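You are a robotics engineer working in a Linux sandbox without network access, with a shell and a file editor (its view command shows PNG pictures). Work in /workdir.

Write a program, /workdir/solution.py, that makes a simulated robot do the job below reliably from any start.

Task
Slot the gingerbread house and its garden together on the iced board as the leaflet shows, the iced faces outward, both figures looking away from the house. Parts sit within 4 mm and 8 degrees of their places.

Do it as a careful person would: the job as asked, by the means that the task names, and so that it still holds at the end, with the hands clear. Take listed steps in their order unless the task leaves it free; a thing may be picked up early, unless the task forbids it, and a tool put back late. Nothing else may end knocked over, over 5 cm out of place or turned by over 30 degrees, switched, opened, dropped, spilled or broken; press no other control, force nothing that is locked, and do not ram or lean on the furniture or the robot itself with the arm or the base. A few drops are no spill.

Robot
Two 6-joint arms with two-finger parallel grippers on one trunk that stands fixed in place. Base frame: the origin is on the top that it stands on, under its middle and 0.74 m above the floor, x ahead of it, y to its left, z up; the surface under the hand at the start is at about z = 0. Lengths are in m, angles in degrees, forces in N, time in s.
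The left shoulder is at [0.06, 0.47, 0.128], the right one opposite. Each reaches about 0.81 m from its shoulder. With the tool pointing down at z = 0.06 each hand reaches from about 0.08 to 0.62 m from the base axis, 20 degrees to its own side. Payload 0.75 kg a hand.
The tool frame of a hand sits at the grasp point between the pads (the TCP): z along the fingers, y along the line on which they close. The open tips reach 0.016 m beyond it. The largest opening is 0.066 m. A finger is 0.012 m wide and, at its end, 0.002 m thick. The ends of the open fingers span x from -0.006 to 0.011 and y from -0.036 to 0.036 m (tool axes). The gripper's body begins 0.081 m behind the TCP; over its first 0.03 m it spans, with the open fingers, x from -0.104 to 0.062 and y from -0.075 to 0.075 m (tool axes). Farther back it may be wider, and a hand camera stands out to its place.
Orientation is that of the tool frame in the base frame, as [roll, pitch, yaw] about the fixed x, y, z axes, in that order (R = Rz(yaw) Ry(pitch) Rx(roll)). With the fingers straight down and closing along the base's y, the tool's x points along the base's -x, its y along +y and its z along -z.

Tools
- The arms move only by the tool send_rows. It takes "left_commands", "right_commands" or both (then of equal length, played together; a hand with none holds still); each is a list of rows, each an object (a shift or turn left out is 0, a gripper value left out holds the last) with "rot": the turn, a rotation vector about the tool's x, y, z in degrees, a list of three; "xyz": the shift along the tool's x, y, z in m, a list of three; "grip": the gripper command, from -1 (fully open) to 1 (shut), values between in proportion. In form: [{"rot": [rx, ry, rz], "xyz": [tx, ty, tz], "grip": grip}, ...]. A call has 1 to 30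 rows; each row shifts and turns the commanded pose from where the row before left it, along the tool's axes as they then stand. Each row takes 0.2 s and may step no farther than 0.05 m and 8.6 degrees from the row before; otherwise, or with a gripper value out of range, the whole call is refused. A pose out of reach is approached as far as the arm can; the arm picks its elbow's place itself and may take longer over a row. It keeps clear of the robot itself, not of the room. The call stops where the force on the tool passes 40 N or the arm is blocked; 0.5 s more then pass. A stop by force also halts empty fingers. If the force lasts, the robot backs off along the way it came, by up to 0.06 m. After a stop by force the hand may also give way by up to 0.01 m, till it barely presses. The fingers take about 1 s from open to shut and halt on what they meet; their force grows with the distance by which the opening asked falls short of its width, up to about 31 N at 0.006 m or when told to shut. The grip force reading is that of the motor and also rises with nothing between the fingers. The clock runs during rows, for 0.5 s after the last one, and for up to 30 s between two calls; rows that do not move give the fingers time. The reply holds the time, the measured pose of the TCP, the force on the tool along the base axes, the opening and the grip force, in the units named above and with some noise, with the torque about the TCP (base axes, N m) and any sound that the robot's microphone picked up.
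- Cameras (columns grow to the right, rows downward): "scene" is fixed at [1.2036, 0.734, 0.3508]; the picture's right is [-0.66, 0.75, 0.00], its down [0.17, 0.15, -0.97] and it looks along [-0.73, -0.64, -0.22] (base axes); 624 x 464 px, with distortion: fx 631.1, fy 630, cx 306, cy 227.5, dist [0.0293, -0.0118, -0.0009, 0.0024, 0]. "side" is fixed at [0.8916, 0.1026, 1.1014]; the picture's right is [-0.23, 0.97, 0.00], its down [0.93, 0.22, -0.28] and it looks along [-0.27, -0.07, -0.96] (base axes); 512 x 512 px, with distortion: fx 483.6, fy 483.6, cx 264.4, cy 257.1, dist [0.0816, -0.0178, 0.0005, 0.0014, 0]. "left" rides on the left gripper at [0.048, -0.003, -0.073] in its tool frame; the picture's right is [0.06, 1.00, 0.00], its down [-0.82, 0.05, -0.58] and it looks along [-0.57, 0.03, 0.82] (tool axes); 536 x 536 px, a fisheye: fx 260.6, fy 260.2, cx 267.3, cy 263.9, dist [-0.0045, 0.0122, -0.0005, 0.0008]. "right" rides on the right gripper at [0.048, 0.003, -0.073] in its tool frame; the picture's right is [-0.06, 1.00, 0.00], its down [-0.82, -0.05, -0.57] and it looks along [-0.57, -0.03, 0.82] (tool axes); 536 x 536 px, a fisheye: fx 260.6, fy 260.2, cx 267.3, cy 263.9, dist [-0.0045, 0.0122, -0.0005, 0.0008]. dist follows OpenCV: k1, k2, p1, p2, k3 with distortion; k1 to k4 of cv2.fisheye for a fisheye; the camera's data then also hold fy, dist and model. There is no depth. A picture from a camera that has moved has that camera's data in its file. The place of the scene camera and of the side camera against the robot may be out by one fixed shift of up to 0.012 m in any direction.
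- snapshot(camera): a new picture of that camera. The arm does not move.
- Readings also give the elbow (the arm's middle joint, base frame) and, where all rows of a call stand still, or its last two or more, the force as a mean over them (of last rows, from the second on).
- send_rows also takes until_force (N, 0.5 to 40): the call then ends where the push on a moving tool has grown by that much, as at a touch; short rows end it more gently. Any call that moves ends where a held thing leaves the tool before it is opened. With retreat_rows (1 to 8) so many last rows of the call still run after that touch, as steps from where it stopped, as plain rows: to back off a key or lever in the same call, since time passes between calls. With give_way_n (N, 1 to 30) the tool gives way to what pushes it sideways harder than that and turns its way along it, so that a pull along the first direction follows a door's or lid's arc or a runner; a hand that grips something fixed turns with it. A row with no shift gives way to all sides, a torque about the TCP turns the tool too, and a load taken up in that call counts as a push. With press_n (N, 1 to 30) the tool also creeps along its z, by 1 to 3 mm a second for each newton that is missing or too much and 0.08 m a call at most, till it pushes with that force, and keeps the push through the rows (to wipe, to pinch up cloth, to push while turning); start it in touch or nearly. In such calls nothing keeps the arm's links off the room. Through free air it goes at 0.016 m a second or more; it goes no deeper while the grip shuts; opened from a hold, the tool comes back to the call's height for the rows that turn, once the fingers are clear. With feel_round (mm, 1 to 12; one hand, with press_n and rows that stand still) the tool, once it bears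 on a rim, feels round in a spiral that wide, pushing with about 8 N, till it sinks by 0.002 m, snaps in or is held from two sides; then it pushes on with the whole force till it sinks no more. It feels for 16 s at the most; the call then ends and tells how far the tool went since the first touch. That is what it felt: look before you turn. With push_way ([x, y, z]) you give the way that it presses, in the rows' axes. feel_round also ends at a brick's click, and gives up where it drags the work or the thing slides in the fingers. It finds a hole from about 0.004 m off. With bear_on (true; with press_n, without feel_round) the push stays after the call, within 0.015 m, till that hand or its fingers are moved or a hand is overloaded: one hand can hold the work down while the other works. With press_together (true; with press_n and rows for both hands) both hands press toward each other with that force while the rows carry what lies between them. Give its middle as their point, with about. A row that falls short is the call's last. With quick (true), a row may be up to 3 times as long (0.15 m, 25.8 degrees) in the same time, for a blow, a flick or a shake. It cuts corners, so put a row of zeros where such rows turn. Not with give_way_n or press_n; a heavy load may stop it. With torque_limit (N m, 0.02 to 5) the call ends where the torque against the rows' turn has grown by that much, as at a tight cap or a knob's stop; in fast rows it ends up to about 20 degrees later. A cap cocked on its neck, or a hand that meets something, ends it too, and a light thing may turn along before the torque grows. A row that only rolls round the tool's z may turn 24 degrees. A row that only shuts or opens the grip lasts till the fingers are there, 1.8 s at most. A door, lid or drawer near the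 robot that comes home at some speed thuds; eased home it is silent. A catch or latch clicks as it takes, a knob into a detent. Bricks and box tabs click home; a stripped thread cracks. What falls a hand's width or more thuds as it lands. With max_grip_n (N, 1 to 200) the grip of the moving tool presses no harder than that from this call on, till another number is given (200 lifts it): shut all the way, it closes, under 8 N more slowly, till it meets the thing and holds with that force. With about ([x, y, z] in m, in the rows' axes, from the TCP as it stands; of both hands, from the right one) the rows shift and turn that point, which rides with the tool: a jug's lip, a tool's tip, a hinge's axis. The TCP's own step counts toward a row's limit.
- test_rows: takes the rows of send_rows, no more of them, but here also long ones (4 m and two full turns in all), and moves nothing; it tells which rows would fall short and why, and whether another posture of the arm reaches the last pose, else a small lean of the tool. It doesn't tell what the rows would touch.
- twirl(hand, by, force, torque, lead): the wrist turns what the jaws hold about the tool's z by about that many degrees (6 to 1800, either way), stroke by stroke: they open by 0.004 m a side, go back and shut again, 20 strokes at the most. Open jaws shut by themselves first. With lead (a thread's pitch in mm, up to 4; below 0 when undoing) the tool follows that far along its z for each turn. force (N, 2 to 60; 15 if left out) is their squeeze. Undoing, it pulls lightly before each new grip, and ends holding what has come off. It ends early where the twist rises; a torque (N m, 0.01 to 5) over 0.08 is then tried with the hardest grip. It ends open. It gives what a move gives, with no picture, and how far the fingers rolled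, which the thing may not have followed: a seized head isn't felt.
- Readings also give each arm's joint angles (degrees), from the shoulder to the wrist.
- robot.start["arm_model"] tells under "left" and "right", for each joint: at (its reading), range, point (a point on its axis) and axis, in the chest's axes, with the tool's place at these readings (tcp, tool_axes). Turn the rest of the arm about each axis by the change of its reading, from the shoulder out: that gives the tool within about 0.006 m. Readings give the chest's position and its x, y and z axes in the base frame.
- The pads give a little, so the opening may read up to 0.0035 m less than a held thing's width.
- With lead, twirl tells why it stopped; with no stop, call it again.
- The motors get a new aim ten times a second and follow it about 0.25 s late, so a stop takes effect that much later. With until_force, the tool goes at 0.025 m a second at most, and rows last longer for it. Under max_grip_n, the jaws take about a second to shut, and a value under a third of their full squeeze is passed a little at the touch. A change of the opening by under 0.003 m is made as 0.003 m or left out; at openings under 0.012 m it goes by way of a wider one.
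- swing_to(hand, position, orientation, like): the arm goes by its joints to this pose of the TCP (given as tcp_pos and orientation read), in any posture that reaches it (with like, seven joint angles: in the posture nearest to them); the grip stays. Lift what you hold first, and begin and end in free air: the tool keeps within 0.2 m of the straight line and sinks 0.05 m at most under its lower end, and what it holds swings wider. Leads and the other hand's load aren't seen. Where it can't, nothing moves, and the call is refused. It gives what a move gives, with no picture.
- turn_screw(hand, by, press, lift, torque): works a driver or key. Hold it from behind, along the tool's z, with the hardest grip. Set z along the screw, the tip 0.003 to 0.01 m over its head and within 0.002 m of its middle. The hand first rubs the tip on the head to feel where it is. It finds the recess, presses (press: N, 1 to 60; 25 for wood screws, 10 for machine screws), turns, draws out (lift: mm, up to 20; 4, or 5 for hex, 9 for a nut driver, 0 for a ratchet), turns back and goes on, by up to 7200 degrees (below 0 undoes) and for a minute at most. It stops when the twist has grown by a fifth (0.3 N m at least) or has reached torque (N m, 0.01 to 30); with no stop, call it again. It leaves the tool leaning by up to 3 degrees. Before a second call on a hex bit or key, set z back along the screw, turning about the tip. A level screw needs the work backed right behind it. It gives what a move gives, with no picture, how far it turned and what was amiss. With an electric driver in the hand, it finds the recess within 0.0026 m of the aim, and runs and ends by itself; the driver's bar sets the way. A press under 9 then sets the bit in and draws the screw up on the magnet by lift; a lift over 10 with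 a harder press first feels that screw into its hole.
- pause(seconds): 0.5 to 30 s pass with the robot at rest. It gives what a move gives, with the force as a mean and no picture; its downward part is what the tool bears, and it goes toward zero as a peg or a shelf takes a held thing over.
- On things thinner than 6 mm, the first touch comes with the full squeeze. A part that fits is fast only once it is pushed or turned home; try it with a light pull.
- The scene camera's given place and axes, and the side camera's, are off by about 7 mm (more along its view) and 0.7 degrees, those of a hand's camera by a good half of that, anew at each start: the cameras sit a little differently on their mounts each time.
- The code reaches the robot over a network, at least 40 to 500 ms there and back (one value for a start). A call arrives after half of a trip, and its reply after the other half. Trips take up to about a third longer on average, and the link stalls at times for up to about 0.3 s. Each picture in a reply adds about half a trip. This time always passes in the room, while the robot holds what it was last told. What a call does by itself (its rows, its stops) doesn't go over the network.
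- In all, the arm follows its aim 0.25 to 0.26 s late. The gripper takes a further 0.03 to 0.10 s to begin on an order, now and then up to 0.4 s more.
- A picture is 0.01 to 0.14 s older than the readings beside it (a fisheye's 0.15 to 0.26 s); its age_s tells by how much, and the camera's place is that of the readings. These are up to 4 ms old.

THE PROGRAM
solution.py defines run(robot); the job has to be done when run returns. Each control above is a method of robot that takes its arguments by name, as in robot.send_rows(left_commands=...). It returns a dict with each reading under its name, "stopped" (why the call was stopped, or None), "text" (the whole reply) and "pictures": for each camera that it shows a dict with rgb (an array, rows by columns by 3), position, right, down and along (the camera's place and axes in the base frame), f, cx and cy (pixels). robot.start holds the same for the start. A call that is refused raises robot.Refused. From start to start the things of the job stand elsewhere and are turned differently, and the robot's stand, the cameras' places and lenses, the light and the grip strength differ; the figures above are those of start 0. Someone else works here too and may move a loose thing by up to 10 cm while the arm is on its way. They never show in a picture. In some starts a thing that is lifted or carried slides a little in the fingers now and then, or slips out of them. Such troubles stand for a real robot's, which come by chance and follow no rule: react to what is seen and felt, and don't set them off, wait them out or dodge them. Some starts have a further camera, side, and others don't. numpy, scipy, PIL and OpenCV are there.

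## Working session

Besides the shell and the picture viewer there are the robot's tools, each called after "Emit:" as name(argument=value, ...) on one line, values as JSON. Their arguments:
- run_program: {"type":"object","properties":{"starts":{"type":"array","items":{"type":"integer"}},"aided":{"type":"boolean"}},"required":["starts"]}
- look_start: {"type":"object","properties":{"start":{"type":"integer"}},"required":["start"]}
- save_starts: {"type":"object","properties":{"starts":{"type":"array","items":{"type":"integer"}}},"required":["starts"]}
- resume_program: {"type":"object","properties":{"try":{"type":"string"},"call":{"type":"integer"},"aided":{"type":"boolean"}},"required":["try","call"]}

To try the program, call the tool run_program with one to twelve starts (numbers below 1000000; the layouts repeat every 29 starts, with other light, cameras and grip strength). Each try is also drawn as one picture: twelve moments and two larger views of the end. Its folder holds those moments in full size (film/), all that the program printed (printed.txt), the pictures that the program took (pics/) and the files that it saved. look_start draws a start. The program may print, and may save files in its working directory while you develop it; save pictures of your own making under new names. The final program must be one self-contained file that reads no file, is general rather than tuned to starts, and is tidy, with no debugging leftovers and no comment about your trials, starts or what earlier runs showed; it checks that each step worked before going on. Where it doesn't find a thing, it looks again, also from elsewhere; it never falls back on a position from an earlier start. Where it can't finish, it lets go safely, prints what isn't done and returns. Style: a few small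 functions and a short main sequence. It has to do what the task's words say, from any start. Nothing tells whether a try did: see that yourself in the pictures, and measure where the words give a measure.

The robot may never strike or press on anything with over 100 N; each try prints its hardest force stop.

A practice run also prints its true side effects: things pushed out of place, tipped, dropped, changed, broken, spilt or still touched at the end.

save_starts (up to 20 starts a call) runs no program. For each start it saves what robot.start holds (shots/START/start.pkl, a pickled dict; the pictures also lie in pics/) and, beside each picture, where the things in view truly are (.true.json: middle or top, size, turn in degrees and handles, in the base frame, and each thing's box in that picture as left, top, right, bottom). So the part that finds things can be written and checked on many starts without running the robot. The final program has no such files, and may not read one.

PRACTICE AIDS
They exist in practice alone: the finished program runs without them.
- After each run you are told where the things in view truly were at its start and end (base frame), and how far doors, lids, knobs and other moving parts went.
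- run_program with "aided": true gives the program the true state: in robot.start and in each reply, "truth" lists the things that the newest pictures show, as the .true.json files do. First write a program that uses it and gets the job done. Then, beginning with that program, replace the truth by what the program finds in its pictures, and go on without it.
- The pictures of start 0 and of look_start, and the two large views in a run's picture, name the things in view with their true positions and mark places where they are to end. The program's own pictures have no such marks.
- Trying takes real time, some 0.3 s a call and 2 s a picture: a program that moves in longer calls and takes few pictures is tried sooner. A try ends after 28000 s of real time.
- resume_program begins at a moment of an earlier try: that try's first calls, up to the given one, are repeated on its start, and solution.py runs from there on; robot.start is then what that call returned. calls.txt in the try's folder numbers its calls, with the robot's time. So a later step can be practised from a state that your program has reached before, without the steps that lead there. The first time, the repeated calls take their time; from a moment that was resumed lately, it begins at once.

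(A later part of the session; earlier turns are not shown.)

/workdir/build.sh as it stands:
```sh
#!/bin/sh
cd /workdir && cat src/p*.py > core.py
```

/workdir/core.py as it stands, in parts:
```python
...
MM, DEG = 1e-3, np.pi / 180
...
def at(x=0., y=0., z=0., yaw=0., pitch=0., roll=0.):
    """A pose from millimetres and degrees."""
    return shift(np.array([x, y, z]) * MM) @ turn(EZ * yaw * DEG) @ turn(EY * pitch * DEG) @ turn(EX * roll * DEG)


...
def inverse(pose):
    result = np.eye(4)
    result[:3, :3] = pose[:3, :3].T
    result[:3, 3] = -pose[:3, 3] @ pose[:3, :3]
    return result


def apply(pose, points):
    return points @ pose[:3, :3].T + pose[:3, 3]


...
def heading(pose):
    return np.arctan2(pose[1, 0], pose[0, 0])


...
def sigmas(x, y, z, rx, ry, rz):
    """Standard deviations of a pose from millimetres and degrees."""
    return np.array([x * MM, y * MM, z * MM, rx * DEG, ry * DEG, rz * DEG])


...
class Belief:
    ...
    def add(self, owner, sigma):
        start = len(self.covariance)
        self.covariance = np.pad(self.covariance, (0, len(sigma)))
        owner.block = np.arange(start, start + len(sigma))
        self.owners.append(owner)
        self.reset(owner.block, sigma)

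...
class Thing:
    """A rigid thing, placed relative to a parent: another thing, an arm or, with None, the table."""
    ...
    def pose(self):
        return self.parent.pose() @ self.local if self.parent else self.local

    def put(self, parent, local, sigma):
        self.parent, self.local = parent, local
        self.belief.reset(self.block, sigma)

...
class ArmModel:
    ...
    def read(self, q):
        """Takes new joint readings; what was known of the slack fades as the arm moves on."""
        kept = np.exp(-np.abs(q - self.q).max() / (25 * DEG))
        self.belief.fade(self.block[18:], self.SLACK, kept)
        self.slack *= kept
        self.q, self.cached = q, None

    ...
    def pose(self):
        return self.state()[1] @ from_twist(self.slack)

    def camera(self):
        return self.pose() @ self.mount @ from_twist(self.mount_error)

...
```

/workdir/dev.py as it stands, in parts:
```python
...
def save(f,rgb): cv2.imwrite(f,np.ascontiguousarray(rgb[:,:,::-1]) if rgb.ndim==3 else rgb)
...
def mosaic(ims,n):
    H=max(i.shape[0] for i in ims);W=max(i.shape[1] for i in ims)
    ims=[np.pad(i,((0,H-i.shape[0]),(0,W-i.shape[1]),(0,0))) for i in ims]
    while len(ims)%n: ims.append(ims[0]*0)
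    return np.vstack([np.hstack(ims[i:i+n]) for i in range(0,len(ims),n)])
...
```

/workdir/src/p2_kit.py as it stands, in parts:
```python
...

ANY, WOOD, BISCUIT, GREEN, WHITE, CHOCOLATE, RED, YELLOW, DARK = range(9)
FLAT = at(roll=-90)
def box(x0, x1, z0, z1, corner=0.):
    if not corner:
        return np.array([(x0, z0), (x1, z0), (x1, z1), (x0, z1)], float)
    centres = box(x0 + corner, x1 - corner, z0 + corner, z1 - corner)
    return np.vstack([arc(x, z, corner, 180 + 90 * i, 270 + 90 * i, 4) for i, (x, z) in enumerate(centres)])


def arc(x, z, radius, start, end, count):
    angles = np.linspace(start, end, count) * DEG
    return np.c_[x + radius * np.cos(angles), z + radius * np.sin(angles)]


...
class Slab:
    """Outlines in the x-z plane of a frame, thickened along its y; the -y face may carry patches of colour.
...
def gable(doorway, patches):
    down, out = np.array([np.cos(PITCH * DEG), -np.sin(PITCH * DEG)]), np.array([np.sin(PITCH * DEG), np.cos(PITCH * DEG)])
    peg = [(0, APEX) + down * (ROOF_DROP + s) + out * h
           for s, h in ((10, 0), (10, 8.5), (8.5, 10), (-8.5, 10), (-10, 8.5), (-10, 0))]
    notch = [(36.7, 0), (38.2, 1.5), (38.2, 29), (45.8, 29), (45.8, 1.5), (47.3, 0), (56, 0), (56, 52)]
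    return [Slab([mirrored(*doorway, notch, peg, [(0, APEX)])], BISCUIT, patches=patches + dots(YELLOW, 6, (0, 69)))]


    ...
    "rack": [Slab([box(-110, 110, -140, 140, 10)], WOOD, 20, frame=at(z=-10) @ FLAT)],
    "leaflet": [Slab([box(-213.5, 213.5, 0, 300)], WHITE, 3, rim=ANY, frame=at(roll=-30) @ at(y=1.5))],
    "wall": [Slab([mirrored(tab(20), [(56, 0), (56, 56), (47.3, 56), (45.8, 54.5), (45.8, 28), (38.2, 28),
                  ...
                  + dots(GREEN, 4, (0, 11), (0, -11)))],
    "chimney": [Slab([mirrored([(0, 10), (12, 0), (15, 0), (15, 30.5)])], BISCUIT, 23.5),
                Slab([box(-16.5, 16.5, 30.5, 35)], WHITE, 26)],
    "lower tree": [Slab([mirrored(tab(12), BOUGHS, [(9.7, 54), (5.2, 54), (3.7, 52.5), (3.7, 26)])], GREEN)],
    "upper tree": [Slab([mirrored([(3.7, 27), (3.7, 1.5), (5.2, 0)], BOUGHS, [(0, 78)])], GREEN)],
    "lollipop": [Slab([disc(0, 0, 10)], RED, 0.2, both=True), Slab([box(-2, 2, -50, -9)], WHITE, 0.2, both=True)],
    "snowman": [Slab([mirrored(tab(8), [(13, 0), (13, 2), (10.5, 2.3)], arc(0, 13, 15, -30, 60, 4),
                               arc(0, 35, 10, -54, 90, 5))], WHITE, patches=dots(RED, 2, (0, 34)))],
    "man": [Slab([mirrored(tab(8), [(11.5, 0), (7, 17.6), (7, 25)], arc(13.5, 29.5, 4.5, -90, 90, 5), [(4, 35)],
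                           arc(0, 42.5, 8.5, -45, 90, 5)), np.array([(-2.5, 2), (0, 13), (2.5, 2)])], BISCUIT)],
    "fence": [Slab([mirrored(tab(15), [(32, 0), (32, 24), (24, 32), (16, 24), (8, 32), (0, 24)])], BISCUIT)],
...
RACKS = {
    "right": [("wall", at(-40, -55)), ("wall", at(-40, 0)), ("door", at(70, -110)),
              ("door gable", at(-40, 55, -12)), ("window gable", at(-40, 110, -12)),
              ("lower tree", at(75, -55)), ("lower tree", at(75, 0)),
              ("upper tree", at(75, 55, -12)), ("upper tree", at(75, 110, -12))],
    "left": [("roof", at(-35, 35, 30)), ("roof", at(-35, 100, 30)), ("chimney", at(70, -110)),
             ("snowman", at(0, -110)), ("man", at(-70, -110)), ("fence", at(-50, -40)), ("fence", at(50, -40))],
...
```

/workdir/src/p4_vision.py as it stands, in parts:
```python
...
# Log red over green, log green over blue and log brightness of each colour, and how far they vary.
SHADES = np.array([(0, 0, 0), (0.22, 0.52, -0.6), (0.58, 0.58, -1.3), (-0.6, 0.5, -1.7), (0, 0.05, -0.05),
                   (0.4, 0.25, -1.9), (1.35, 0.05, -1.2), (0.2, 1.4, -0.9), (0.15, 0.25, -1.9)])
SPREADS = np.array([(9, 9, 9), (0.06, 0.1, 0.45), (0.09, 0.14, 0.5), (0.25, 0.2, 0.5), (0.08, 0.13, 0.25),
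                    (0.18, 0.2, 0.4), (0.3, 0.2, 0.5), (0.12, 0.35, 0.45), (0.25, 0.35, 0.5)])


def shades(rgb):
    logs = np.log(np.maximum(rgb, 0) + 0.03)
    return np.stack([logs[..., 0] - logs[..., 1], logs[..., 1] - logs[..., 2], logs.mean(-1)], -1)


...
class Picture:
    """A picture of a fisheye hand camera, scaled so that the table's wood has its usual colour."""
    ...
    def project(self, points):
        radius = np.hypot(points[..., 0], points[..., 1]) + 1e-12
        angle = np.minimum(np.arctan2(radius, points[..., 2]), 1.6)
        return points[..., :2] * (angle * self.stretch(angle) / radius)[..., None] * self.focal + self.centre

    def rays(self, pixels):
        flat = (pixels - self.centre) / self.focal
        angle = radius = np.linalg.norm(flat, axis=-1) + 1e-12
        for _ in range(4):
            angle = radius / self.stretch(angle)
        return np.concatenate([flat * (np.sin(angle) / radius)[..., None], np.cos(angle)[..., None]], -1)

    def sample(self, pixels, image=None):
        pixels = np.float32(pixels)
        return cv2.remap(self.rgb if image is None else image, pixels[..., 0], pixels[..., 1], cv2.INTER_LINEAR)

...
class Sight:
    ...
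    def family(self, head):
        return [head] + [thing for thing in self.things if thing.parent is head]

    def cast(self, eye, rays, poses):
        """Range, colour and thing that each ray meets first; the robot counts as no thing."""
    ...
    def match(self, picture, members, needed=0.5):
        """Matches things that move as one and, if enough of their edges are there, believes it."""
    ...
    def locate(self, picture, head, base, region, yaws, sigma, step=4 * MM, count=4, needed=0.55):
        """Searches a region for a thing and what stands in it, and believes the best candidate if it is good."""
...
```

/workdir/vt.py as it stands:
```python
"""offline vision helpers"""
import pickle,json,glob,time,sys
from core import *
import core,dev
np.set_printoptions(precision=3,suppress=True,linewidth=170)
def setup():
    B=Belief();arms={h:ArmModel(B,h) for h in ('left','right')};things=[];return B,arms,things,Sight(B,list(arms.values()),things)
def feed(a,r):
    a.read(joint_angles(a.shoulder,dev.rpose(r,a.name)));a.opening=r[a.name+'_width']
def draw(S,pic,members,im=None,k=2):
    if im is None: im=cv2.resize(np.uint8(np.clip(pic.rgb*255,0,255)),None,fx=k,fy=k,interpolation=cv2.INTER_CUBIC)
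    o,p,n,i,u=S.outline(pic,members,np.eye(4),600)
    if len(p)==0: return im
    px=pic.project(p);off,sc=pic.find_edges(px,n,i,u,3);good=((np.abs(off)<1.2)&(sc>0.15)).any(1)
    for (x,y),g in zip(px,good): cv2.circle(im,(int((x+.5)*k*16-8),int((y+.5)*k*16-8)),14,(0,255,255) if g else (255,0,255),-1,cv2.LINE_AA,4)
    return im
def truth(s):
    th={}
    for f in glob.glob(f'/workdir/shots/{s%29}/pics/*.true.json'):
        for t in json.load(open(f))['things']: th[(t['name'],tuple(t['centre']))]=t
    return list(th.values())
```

View /workdir/w/m.png

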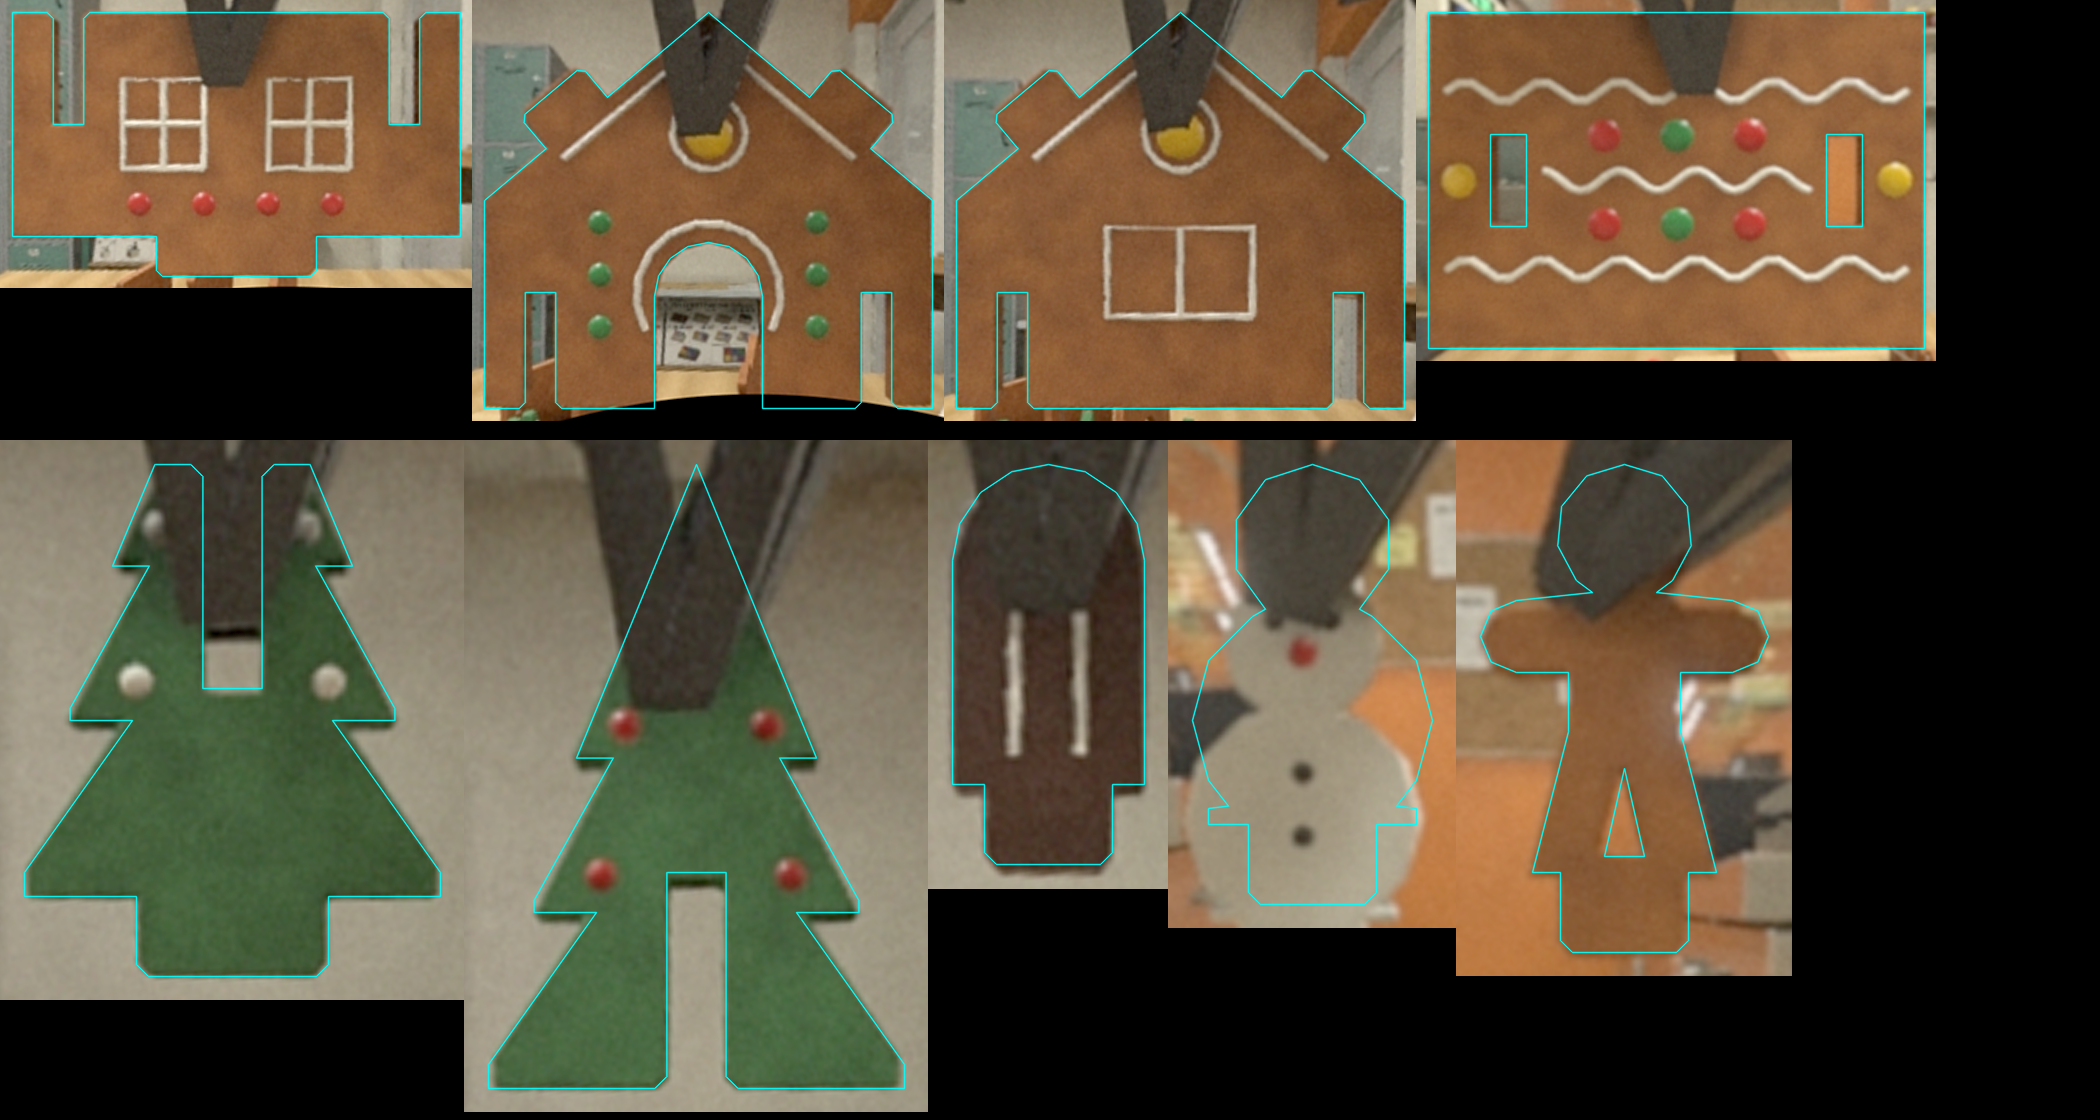

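```bash
cd /workdir && python3 - <<'EOF'
import re
p='src/p2_kit.py';s=open(p).read()
s=s.replace("((10, 0), (10, 8.5), (8.5, 10), (-8.5, 10), (-10, 8.5), (-10, 0))","((10, 0), (10, 9.5), (8.5, 11), (-8.5, 11), (-10, 9.5), (-10, 0))")
s=s.replace("arc(0, 42.5, 8.5, -45, 90, 5)), np.array([(-2.5, 2), (0, 13), (2.5, 2)])], BISCUIT)]","arc(0, 42.5, 8.5, -45, 90, 5))], BISCUIT)]")
s=s.replace("ANY, WOOD, BISCUIT, GREEN, WHITE, CHOCOLATE, RED, YELLOW, DARK = range(9)","ANY, WOOD, BISCUIT, GREEN, CHOCOLATE, WHITE, SUGAR, RED, YELLOW, DARK = range(10)")
s=s.replace("arc(0, 35, 10, -54, 90, 5))], WHITE,","arc(0, 35, 10, -54, 90, 5))], SUGAR,").replace("35)], WHITE, 26)","35)], SUGAR, 26)").replace("-9)], WHITE, 0.2","-9)], SUGAR, 0.2")
s=s.replace('("chimney", at(70, -110))','("chimney", at(70, -110, -8))')
open(p,'w').write(s)
p='src/p4_vision.py';s=open(p).read()
s=s.replace("""(-0.6, 0.5, -1.7), (0, 0.05, -0.05),
                   (0.4, 0.25, -1.9), (1.35""","""(-0.6, 0.5, -1.7), (0.4, 0.25, -1.9),
                   (0, 0.05, -0.05), (0.06, 0.17, -0.6), (1.35""").replace("""(0.25, 0.2, 0.5), (0.08, 0.13, 0.25),
                    (0.18, 0.2, 0.4), (0.3""","""(0.25, 0.2, 0.5), (0.18, 0.2, 0.4),
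                    (0.08, 0.13, 0.25), (0.07, 0.13, 0.6), (0.3""")
open(p,'w').write(s)
EOF
./build.sh; cat > t4.py <<'EOF'
from vt import *
WIDE=sigmas(10,10,0.4,0.05,0.05,4);SEAT=sigmas(.3,.3,.15,.3,.1,.6)
C={};ims=[];LOC={};keep={}
for s in (1,2,3,4,5,7,13,15,18,22):
    log=pickle.load(open(f'runs/012_start{s}/log.pkl','rb'));B,A,things,S=setup()
    for h in A: feed(A[h],log[0][1])
    board=Thing(B,'board',None,at(0,0,-900),WIDE);things.append(board);racks={}
    for h in A:
        racks[h]=Thing(B,'rack',None,at(0,0,-900),WIDE);things.append(racks[h])
        things+=[Thing(B,k,racks[h],p,SEAT if k!='chimney' else sigmas(1,1,3,.3,.3,1)) for k,p in RACKS[h]]
    found=set();n=0
    for rep in range(2):
      for e in log[1:]:
        a=A[e[1]]
        if e[0]=='move': feed(a,e[3]);continue
        pic=Picture(a,e[2]);r=racks[a.name]
        for hd in (board,racks['left'],racks['right']):
            if hd in found: ok=S.match(pic,S.family(hd))
        if r not in found and S.locate(pic,r,at(z=20),((.35,.65),sorted((a.side*.15,a.side*.55))),np.arange(60,121,5)*DEG,WIDE): found.add(r)
        if board not in found and n%7 in(1,2) and S.locate(pic,board,at(z=18),((.35,.65),(-.2,.2)),np.arange(0,360,5)*DEG,WIDE): found.add(board)
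        n+=1
        if rep:
            px=np.stack(np.meshgrid(np.arange(40,500,3.),np.arange(20,400,3.)),-1);cam=a.camera();sh=px.shape[:2]
            rg,col,ow=S.cast(cam[:3,3],pic.rays(px.reshape(-1,2))@cam[:3,:3].T,{t:t.pose() for t in things});col=col.reshape(sh).astype(np.uint8)
            pure=(cv2.erode(col,np.ones((2,2)))==cv2.dilate(col,np.ones((2,2))))&(cv2.erode(col,np.ones((2,2)),anchor=(0,0))==cv2.dilate(col,np.ones((2,2)),anchor=(0,0)));x=shades(pic.sample(px))
            for c in range(1,10): C.setdefault(c,[]).append(x[(pure if c not in (RED,YELLOW,DARK) else True)&(col==c)&(rg.reshape(sh)<.35)][::7 if c in (WOOD,WHITE) else 1])
            if s in (1,3) and a.name=='left' and (n-1)%7 in (0,4,5):
                ch=[t for t in things if t.kind=='chimney'][0];u,v=pic.project(apply(inverse(cam)@ch.pose(),np.array([0,0,.015])));im=draw(S,pic,things,k=5);ims.append(np.pad(im,((200,200),(200,200),(0,0)))[int(v*5):int(v*5)+400,int(u*5):int(u*5)+400])
    for i,t in enumerate(things):
        if t.parent: LOC.setdefault((i,t.kind),[]).append(np.r_[t.local[:3,3]*1e3,heading(t.local)/DEG])
    print(s,[np.round(a.white_balance,2) for a in A.values()])
for c in C:
    x=np.vstack(C[c]);q=np.percentile(x,[7,50,93],axis=0);print(c,len(x),q[1],(q[2]-q[0])/3,q[0],q[2])
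for k,v in LOC.items(): print(k,np.round(np.mean(v,0),2),np.round(np.std(v,0),2))
dev.save('w/m.png',dev.mosaic(ims,3))
EOF
python3 t4.py
```

```text
1 [array([1.01, 1.03, 0.93]), array([1.04, 1.05, 0.96])]
2 [array([0.84, 0.83, 0.75]), array([0.96, 0.98, 0.9 ])]
3 [array([0.89, 0.87, 0.77]), array([1.03, 1.04, 0.95])]
4 [array([0.91, 0.9 , 0.82]), array([1.09, 1.15, 1.12])]
5 [array([0.9 , 0.93, 0.88]), array([1.09, 1.13, 1.1 ])]
7 [array([0.91, 0.91, 0.86]), array([1.09, 1.16, 1.2 ])]
13 [array([1.01, 0.98, 0.91]), array([0.94, 0.97, 0.94])]
15 [array([0.91, 0.91, 0.83]), array([1.16, 1.17, 1.03])]
18 [array([0.87, 0.9 , 0.85]), array([0.94, 0.93, 0.87])]
22 [array([1.06, 1.04, 0.96]), array([0.94, 0.95, 0.9 ])]
1 76509 [ 0.201  0.47  -0.536] [0.043 0.071 0.386] [ 0.143  0.375 -1.457] [ 0.273  0.587 -0.298]
2 54405 [ 0.531  0.665 -1.387] [0.14  0.195 0.407] [ 0.241  0.32  -1.973] [ 0.662  0.904 -0.753]
3 4583 [-0.306  0.649 -1.47 ] [0.124 0.111 0.303] [-0.416  0.443 -1.857] [-0.045  0.777 -0.948]
4 753 [ 0.333  0.534 -1.66 ] [0.088 0.144 0.344] [ 0.153  0.262 -2.02 ] [ 0.417  0.695 -0.988]
5 8509 [ 0.001  0.144 -0.118] [0.016 0.034 0.082] [-0.027  0.087 -0.247] [ 0.02   0.189 -0.001]
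6 1532 [ 0.009  0.157 -0.149] [0.075 0.106 0.333] [-0.021  0.108 -1.051] [ 0.205  0.425 -0.053]
7 419 [ 0.915  0.483 -1.438] [0.32  0.134 0.434] [ 0.309  0.251 -1.942] [ 1.269  0.654 -0.64 ]
8 436 [ 0.277  1.082 -0.936] [0.07  0.465 0.279] [ 0.144  0.379 -1.278] [ 0.353  1.775 -0.441]
9 2023 [ 0.015  0.194 -0.803] [0.023 0.065 0.44 ] [-0.008  0.119 -1.533] [ 0.061  0.314 -0.212]
(2, 'roof') [-35.02  35.04  29.96   0.  ] [0.03 0.15 0.05 0.15]
(3, 'roof') [-34.99 100.19  30.01   0.06] [0.08 0.14 0.04 0.06]
(4, 'chimney') [  69.98 -107.54   -2.97   -0.3 ] [0.24 0.4  0.6  0.28]
(5, 'snowman') [  -0.02 -110.2     0.11    0.1 ] [0.06 0.11 0.03 0.26]
(6, 'man') [ -70.06 -110.07    0.08    0.02] [0.08 0.12 0.02 0.14]
(7, 'fence') [-50.03 -40.05  -0.13  -0.08] [0.05 0.07 0.06 0.08]
(8, 'fence') [ 50.14 -40.14  -0.06  -0.2 ] [0.11 0.06 0.04 0.08]
(10, 'wall') [-40.16 -55.11   0.01   0.05] [0.07 0.04 0.05 0.04]
(11, 'wall') [-40.12   0.08   0.03  -0.  ] [0.05 0.07 0.04 0.06]
(12, 'door') [  70.13 -109.8    -0.1    -0.05] [0.13 0.11 0.02 0.14]
(13, 'door gable') [-40.1   54.98 -12.02  -0.06] [0.04 0.06 0.03 0.07]
(14, 'window gable') [-40.09 110.06 -12.01  -0.12] [0.05 0.1  0.03 0.06]
(15, 'lower tree') [ 75.07 -55.1    0.01  -0.06] [0.06 0.08 0.03 0.07]
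(16, 'lower tree') [75.13 -0.02 -0.01 -0.02] [0.04 0.03 0.03 0.08]
(17, 'upper tree') [ 75.06  54.95 -11.98  -0.2 ] [0.06 0.05 0.02 0.12]
(18, 'upper tree') [ 75.09 109.96 -11.97  -0.19] [0.06 0.08 0.03 0.19]
```

View /workdir/w/m.png

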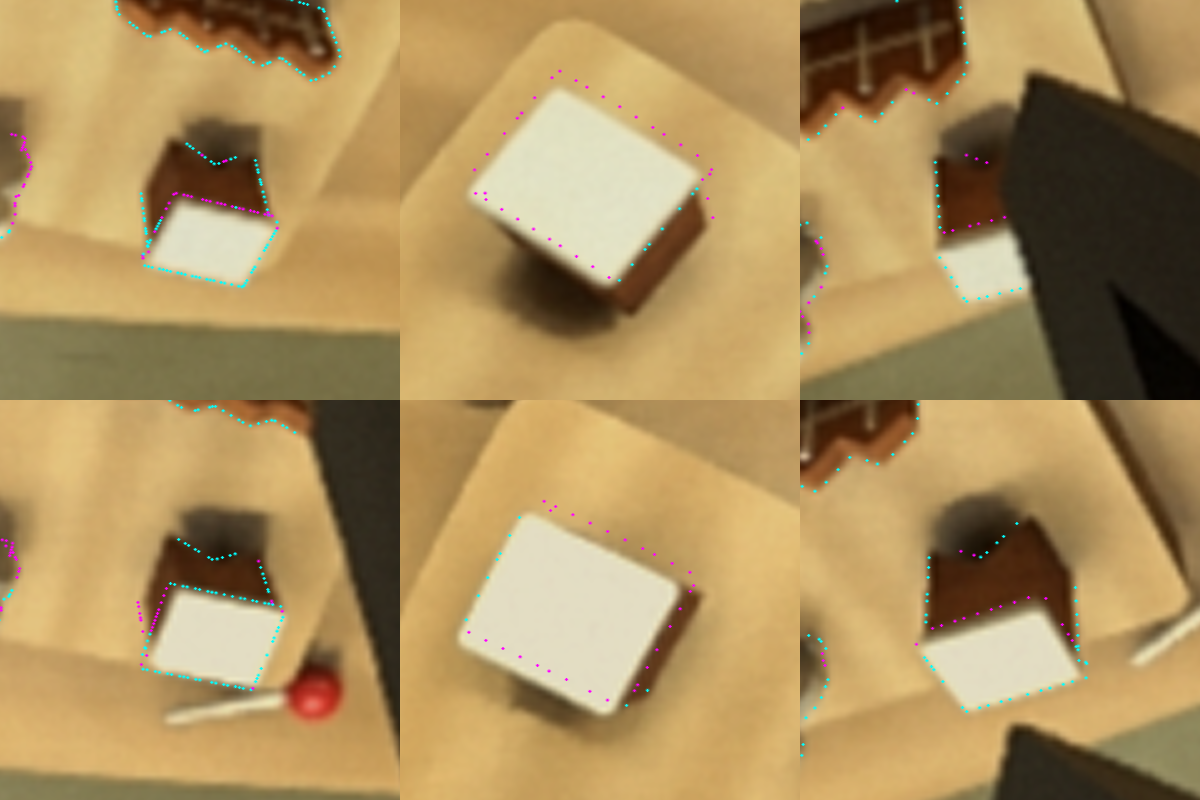

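```bash
cd /workdir && python3 - <<'EOF'
p='src/p2_kit.py';s=open(p).read()
s=s.replace('("chimney", at(70, -110, -8))','("chimney", at(70, -105))').replace("BISCUIT, 23.5)","BISCUIT, 24)").replace("box(-16.5, 16.5, 30.5, 35)], SUGAR, 26)","box(-15, 15, 30.5, 34)], SUGAR, 24)")
open(p,'w').write(s)
p='src/p4_vision.py';s=open(p).read()
i=s.index("SHADES = ");j=s.index("\n\n\ndef shades")
s=s[:i]+'''SHADES = np.array([(0, 0, 0), (0.21, 0.48, -0.6), (0.54, 0.66, -1.35), (-0.32, 0.63, -1.45), (0.33, 0.53, -1.7),
                   (0, 0.14, -0.12), (0.07, 0.22, -0.65), (1.15, 0.35, -1.3), (0.28, 1.5, -0.95), (0.03, 0.22, -1.3)])
SPREADS = np.array([(9, 9, 9), (0.05, 0.08, 0.42), (0.1, 0.18, 0.45), (0.14, 0.14, 0.42), (0.1, 0.15, 0.38),
                    (0.05, 0.08, 0.2), (0.07, 0.13, 0.6), (0.25, 0.2, 0.45), (0.1, 0.35, 0.4), (0.08, 0.12, 0.45)])'''+s[j:]
open(p,'w').write(s)
EOF
./build.sh; sed -i 's/sigmas(1,1,3,.3,.3,1)/sigmas(1,1,.1,.1,.1,1)/; s/for c in C:/for c in []:/; s/for k,v in LOC.items(): print/for k,v in list(LOC.items())[2:4]: print/; s/^    print(s,\[np/    0 and print(s,[np/' t4.py; python3 t4.py; python3 t1.py 1 2 13 22
```

```text
(4, 'chimney') [  70.42 -105.92    0.09   -0.02] [0.17 0.16 0.01 0.18]
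(5, 'snowman') [  -0.   -110.13    0.07    0.06] [0.05 0.11 0.04 0.21]
1 2.1s  | R | -34 B | +98 +98 | +100 +83 | +100 +89 | +98 +82 | +99 +88 | +99 -0 R | +98 +83 +90 | +99 +88 +97 | +98 +81 +87 | +98 -0 +89 | +97 +79 +91 | +100 -0 +92
   board [1.8 0.8] 0.2 door [1.2 2. ] -0.2 man [1.7 0.2] 0.4 [array([-0.7, -0. , -0.6,  2.1, -1.1, -3.2]), array([ 0.2,  0.5, -1. , -0. ,  0.2,  0.3])]
2 2.1s  | R | +83 B | +97 +85 | +100 +69 | +98 +85 | +97 +75 | +100 +86 | +99 -0 R | +97 +79 +93 | +95 +67 +96 | +98 -0 +84 | +95 -0 +82 | +64 +56 +84 | +93 -0 +90
   board [-0.2  0.3] -0.3 door [-0.2  0.7] -0.9 man [ 0.4 -0.2] 0.0 [array([-2. , -0.5, -0.5,  4.9, -1.1, -5. ]), array([ 0.9, -0.1, -0.6, -1.7, -1. , -0.1])]
13 2.1s  | R | +87 B | +98 +83 | +100 +74 | +99 +89 | +88 +89 | +96 +91 | +100 -0 R | +94 +82 +92 | +98 +86 +97 | +100 -0 +88 | +100 -0 +83 | +98 +73 +87 | +97 -0 +90
   board [1.2 0.5] -0.0 door [-0.1  0. ] -0.5 man [ 1.8 -0.7] 0.2 [array([-0.8,  0.3, -1.3,  1.9, -0.2, -4.7]), array([-0.1, -0. , -0.6,  0.4, -0.3, -1.8])]
22 2.2s  | R | +82 B | +99 +98 | +98 +83 | +95 +89 | +93 +91 | +94 +83 | +100 -0 R | +99 +83 +82 | +100 +91 +92 | +98 +75 +87 | +100 -0 +89 | +89 -0 +87 | +100 -0 +85
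   board [ 1.3 -2.4] -0.5 door [-0.1 -1.7] 0.2 man [ 2.3 -2.9] -0.8 [array([-0.3,  0.4, -0.6, -0. , -0.7,  0.2]), array([ 0.2,  0.8, -1.6, -1.2,  1.3,  1.4])]
```

```bash
cd /workdir && python3 - <<'EOF'
p='src/p2_kit.py';s=open(p).read()
s=s.replace('("chimney", at(70, -105))','("chimney", at(70, -106))')
s=s.replace('''[Slab([box(-213.5, 213.5, 0, 300)], WHITE, 3, rim=ANY, frame=at(roll=-30) @ at(y=1.5))]''','''[Slab([box(-213.5, 213.5, 0, 300)], SUGAR, 3, rim=ANY, frame=at(roll=-30) @ at(y=1.5))]''')
open(p,'w').write(s)
EOF
./build.sh; cat > t5.py <<'EOF'
from vt import *
WIDE=sigmas(10,10,0.4,0.05,0.05,4);SEAT=sigmas(.3,.3,.15,.3,.1,.6)
ims=[]
for s in map(int,sys.argv[1:]):
    log=pickle.load(open(f'runs/012_start{s}/log.pkl','rb'));B,A,things,S=setup()
    for h in A: feed(A[h],log[0][1])
    board=Thing(B,'board',None,at(0,0,-900),WIDE);things.append(board);racks={}
    for h in A:
        racks[h]=Thing(B,'rack',None,at(0,0,-900),WIDE);things.append(racks[h])
        things+=[Thing(B,k,racks[h],p,SEAT) for k,p in RACKS[h]]
    leaf=Thing(B,'leaflet',None,at(0,0,-900),WIDE);things.append(leaf)
    found=set();n=0;out=''
    for rep in range(2):
      for e in log[1:]:
        a=A[e[1]]
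        if e[0]=='move': feed(a,e[3]);continue
        pic=Picture(a,e[2]);r=racks[a.name]
        for hd in (board,racks['left'],racks['right']):
            if hd in found: ok=S.match(pic,S.family(hd))
        if r not in found and S.locate(pic,r,at(z=20),((.35,.65),sorted((a.side*.15,a.side*.55))),np.arange(60,121,5)*DEG,WIDE): found.add(r)
        if board not in found and n%7 in(1,2) and S.locate(pic,board,at(z=18),((.35,.65),(-.2,.2)),np.arange(0,360,5)*DEG,WIDE): found.add(board)
        if rep and n%7 in (3,4,2):
            t=time.time();ok=S.locate(pic,leaf,at(),((.15,.45),(-.2,.2)),np.arange(60,121,3)*DEG,sigmas(10,10,2,.5,.3,3),step=8*MM,needed=0.3)
            P=leaf.pose();out+=' | %d %.2f %d %s %.0f'%(ok,leaf.support,leaf.edges_seen,np.round(P[:2,3]*1e3),heading(P)/DEG)
            if n%7==3: ims.append(draw(S,pic,[leaf],k=1))
            leaf.put(None,at(0,0,-900),WIDE)
        n+=1
    print(s,out)
dev.save('w/m.png',dev.mosaic(ims[:6],3))
EOF
python3 t5.py 1 2 3 4 5 7
```

```text
1  | 1 0.86 81 [299. -86.] 91 | 0 0.24 91 [0. 0.] 0 | 1 0.78 121 [ 186. -150.] 93 | 1 0.89 76 [297.  37.] 91 | 1 0.62 133 [297. -84.] 90 | 1 0.59 160 [151. -66.] 91
2  | 0 0.05 20 [0. 0.] 0 | 1 0.49 107 [184. -87.] 83 | 1 0.78 180 [258.   9.] 88 | 0 0.13 30 [0. 0.] 0 | 1 0.31 121 [256. -63.] 97 | 1 0.43 160 [258.  -7.] 88
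3  | 1 0.77 100 [270. -77.] 91 | 1 0.53 116 [209. -72.] 93 | 1 0.49 126 [360.  13.] 90 | 0 0.13 86 [0. 0.] 0 | 0 0.18 216 [0. 0.] 0 | 0 0.27 215 [0. 0.] 0
4  | 0 0.10 39 [0. 0.] 0 | 1 0.67 187 [277. -90.] 93 | 0 0.20 86 [0. 0.] 0 | 0 0.22 136 [0. 0.] 0 | 0 0.29 95 [0. 0.] 0 | 0 0.15 97 [0. 0.] 0
5  | 1 0.61 104 [291. -76.] 87 | 1 0.34 122 [233. -92.] 106 | 0 0.15 110 [0. 0.] 0 | 0 0.20 46 [0. 0.] 0 | 1 0.40 186 [ 321. -119.] 90 | 1 0.87 218 [288. -99.] 87
7  | 0 0.04 95 [0. 0.] 0 | 0 0.14 148 [0. 0.] 0 | 0 0.23 53 [0. 0.] 0 | 1 0.68 103 [258.  74.] 96 | 0 0.28 170 [0. 0.] 0 | 1 0.63 124 [251. -12.] 95
```

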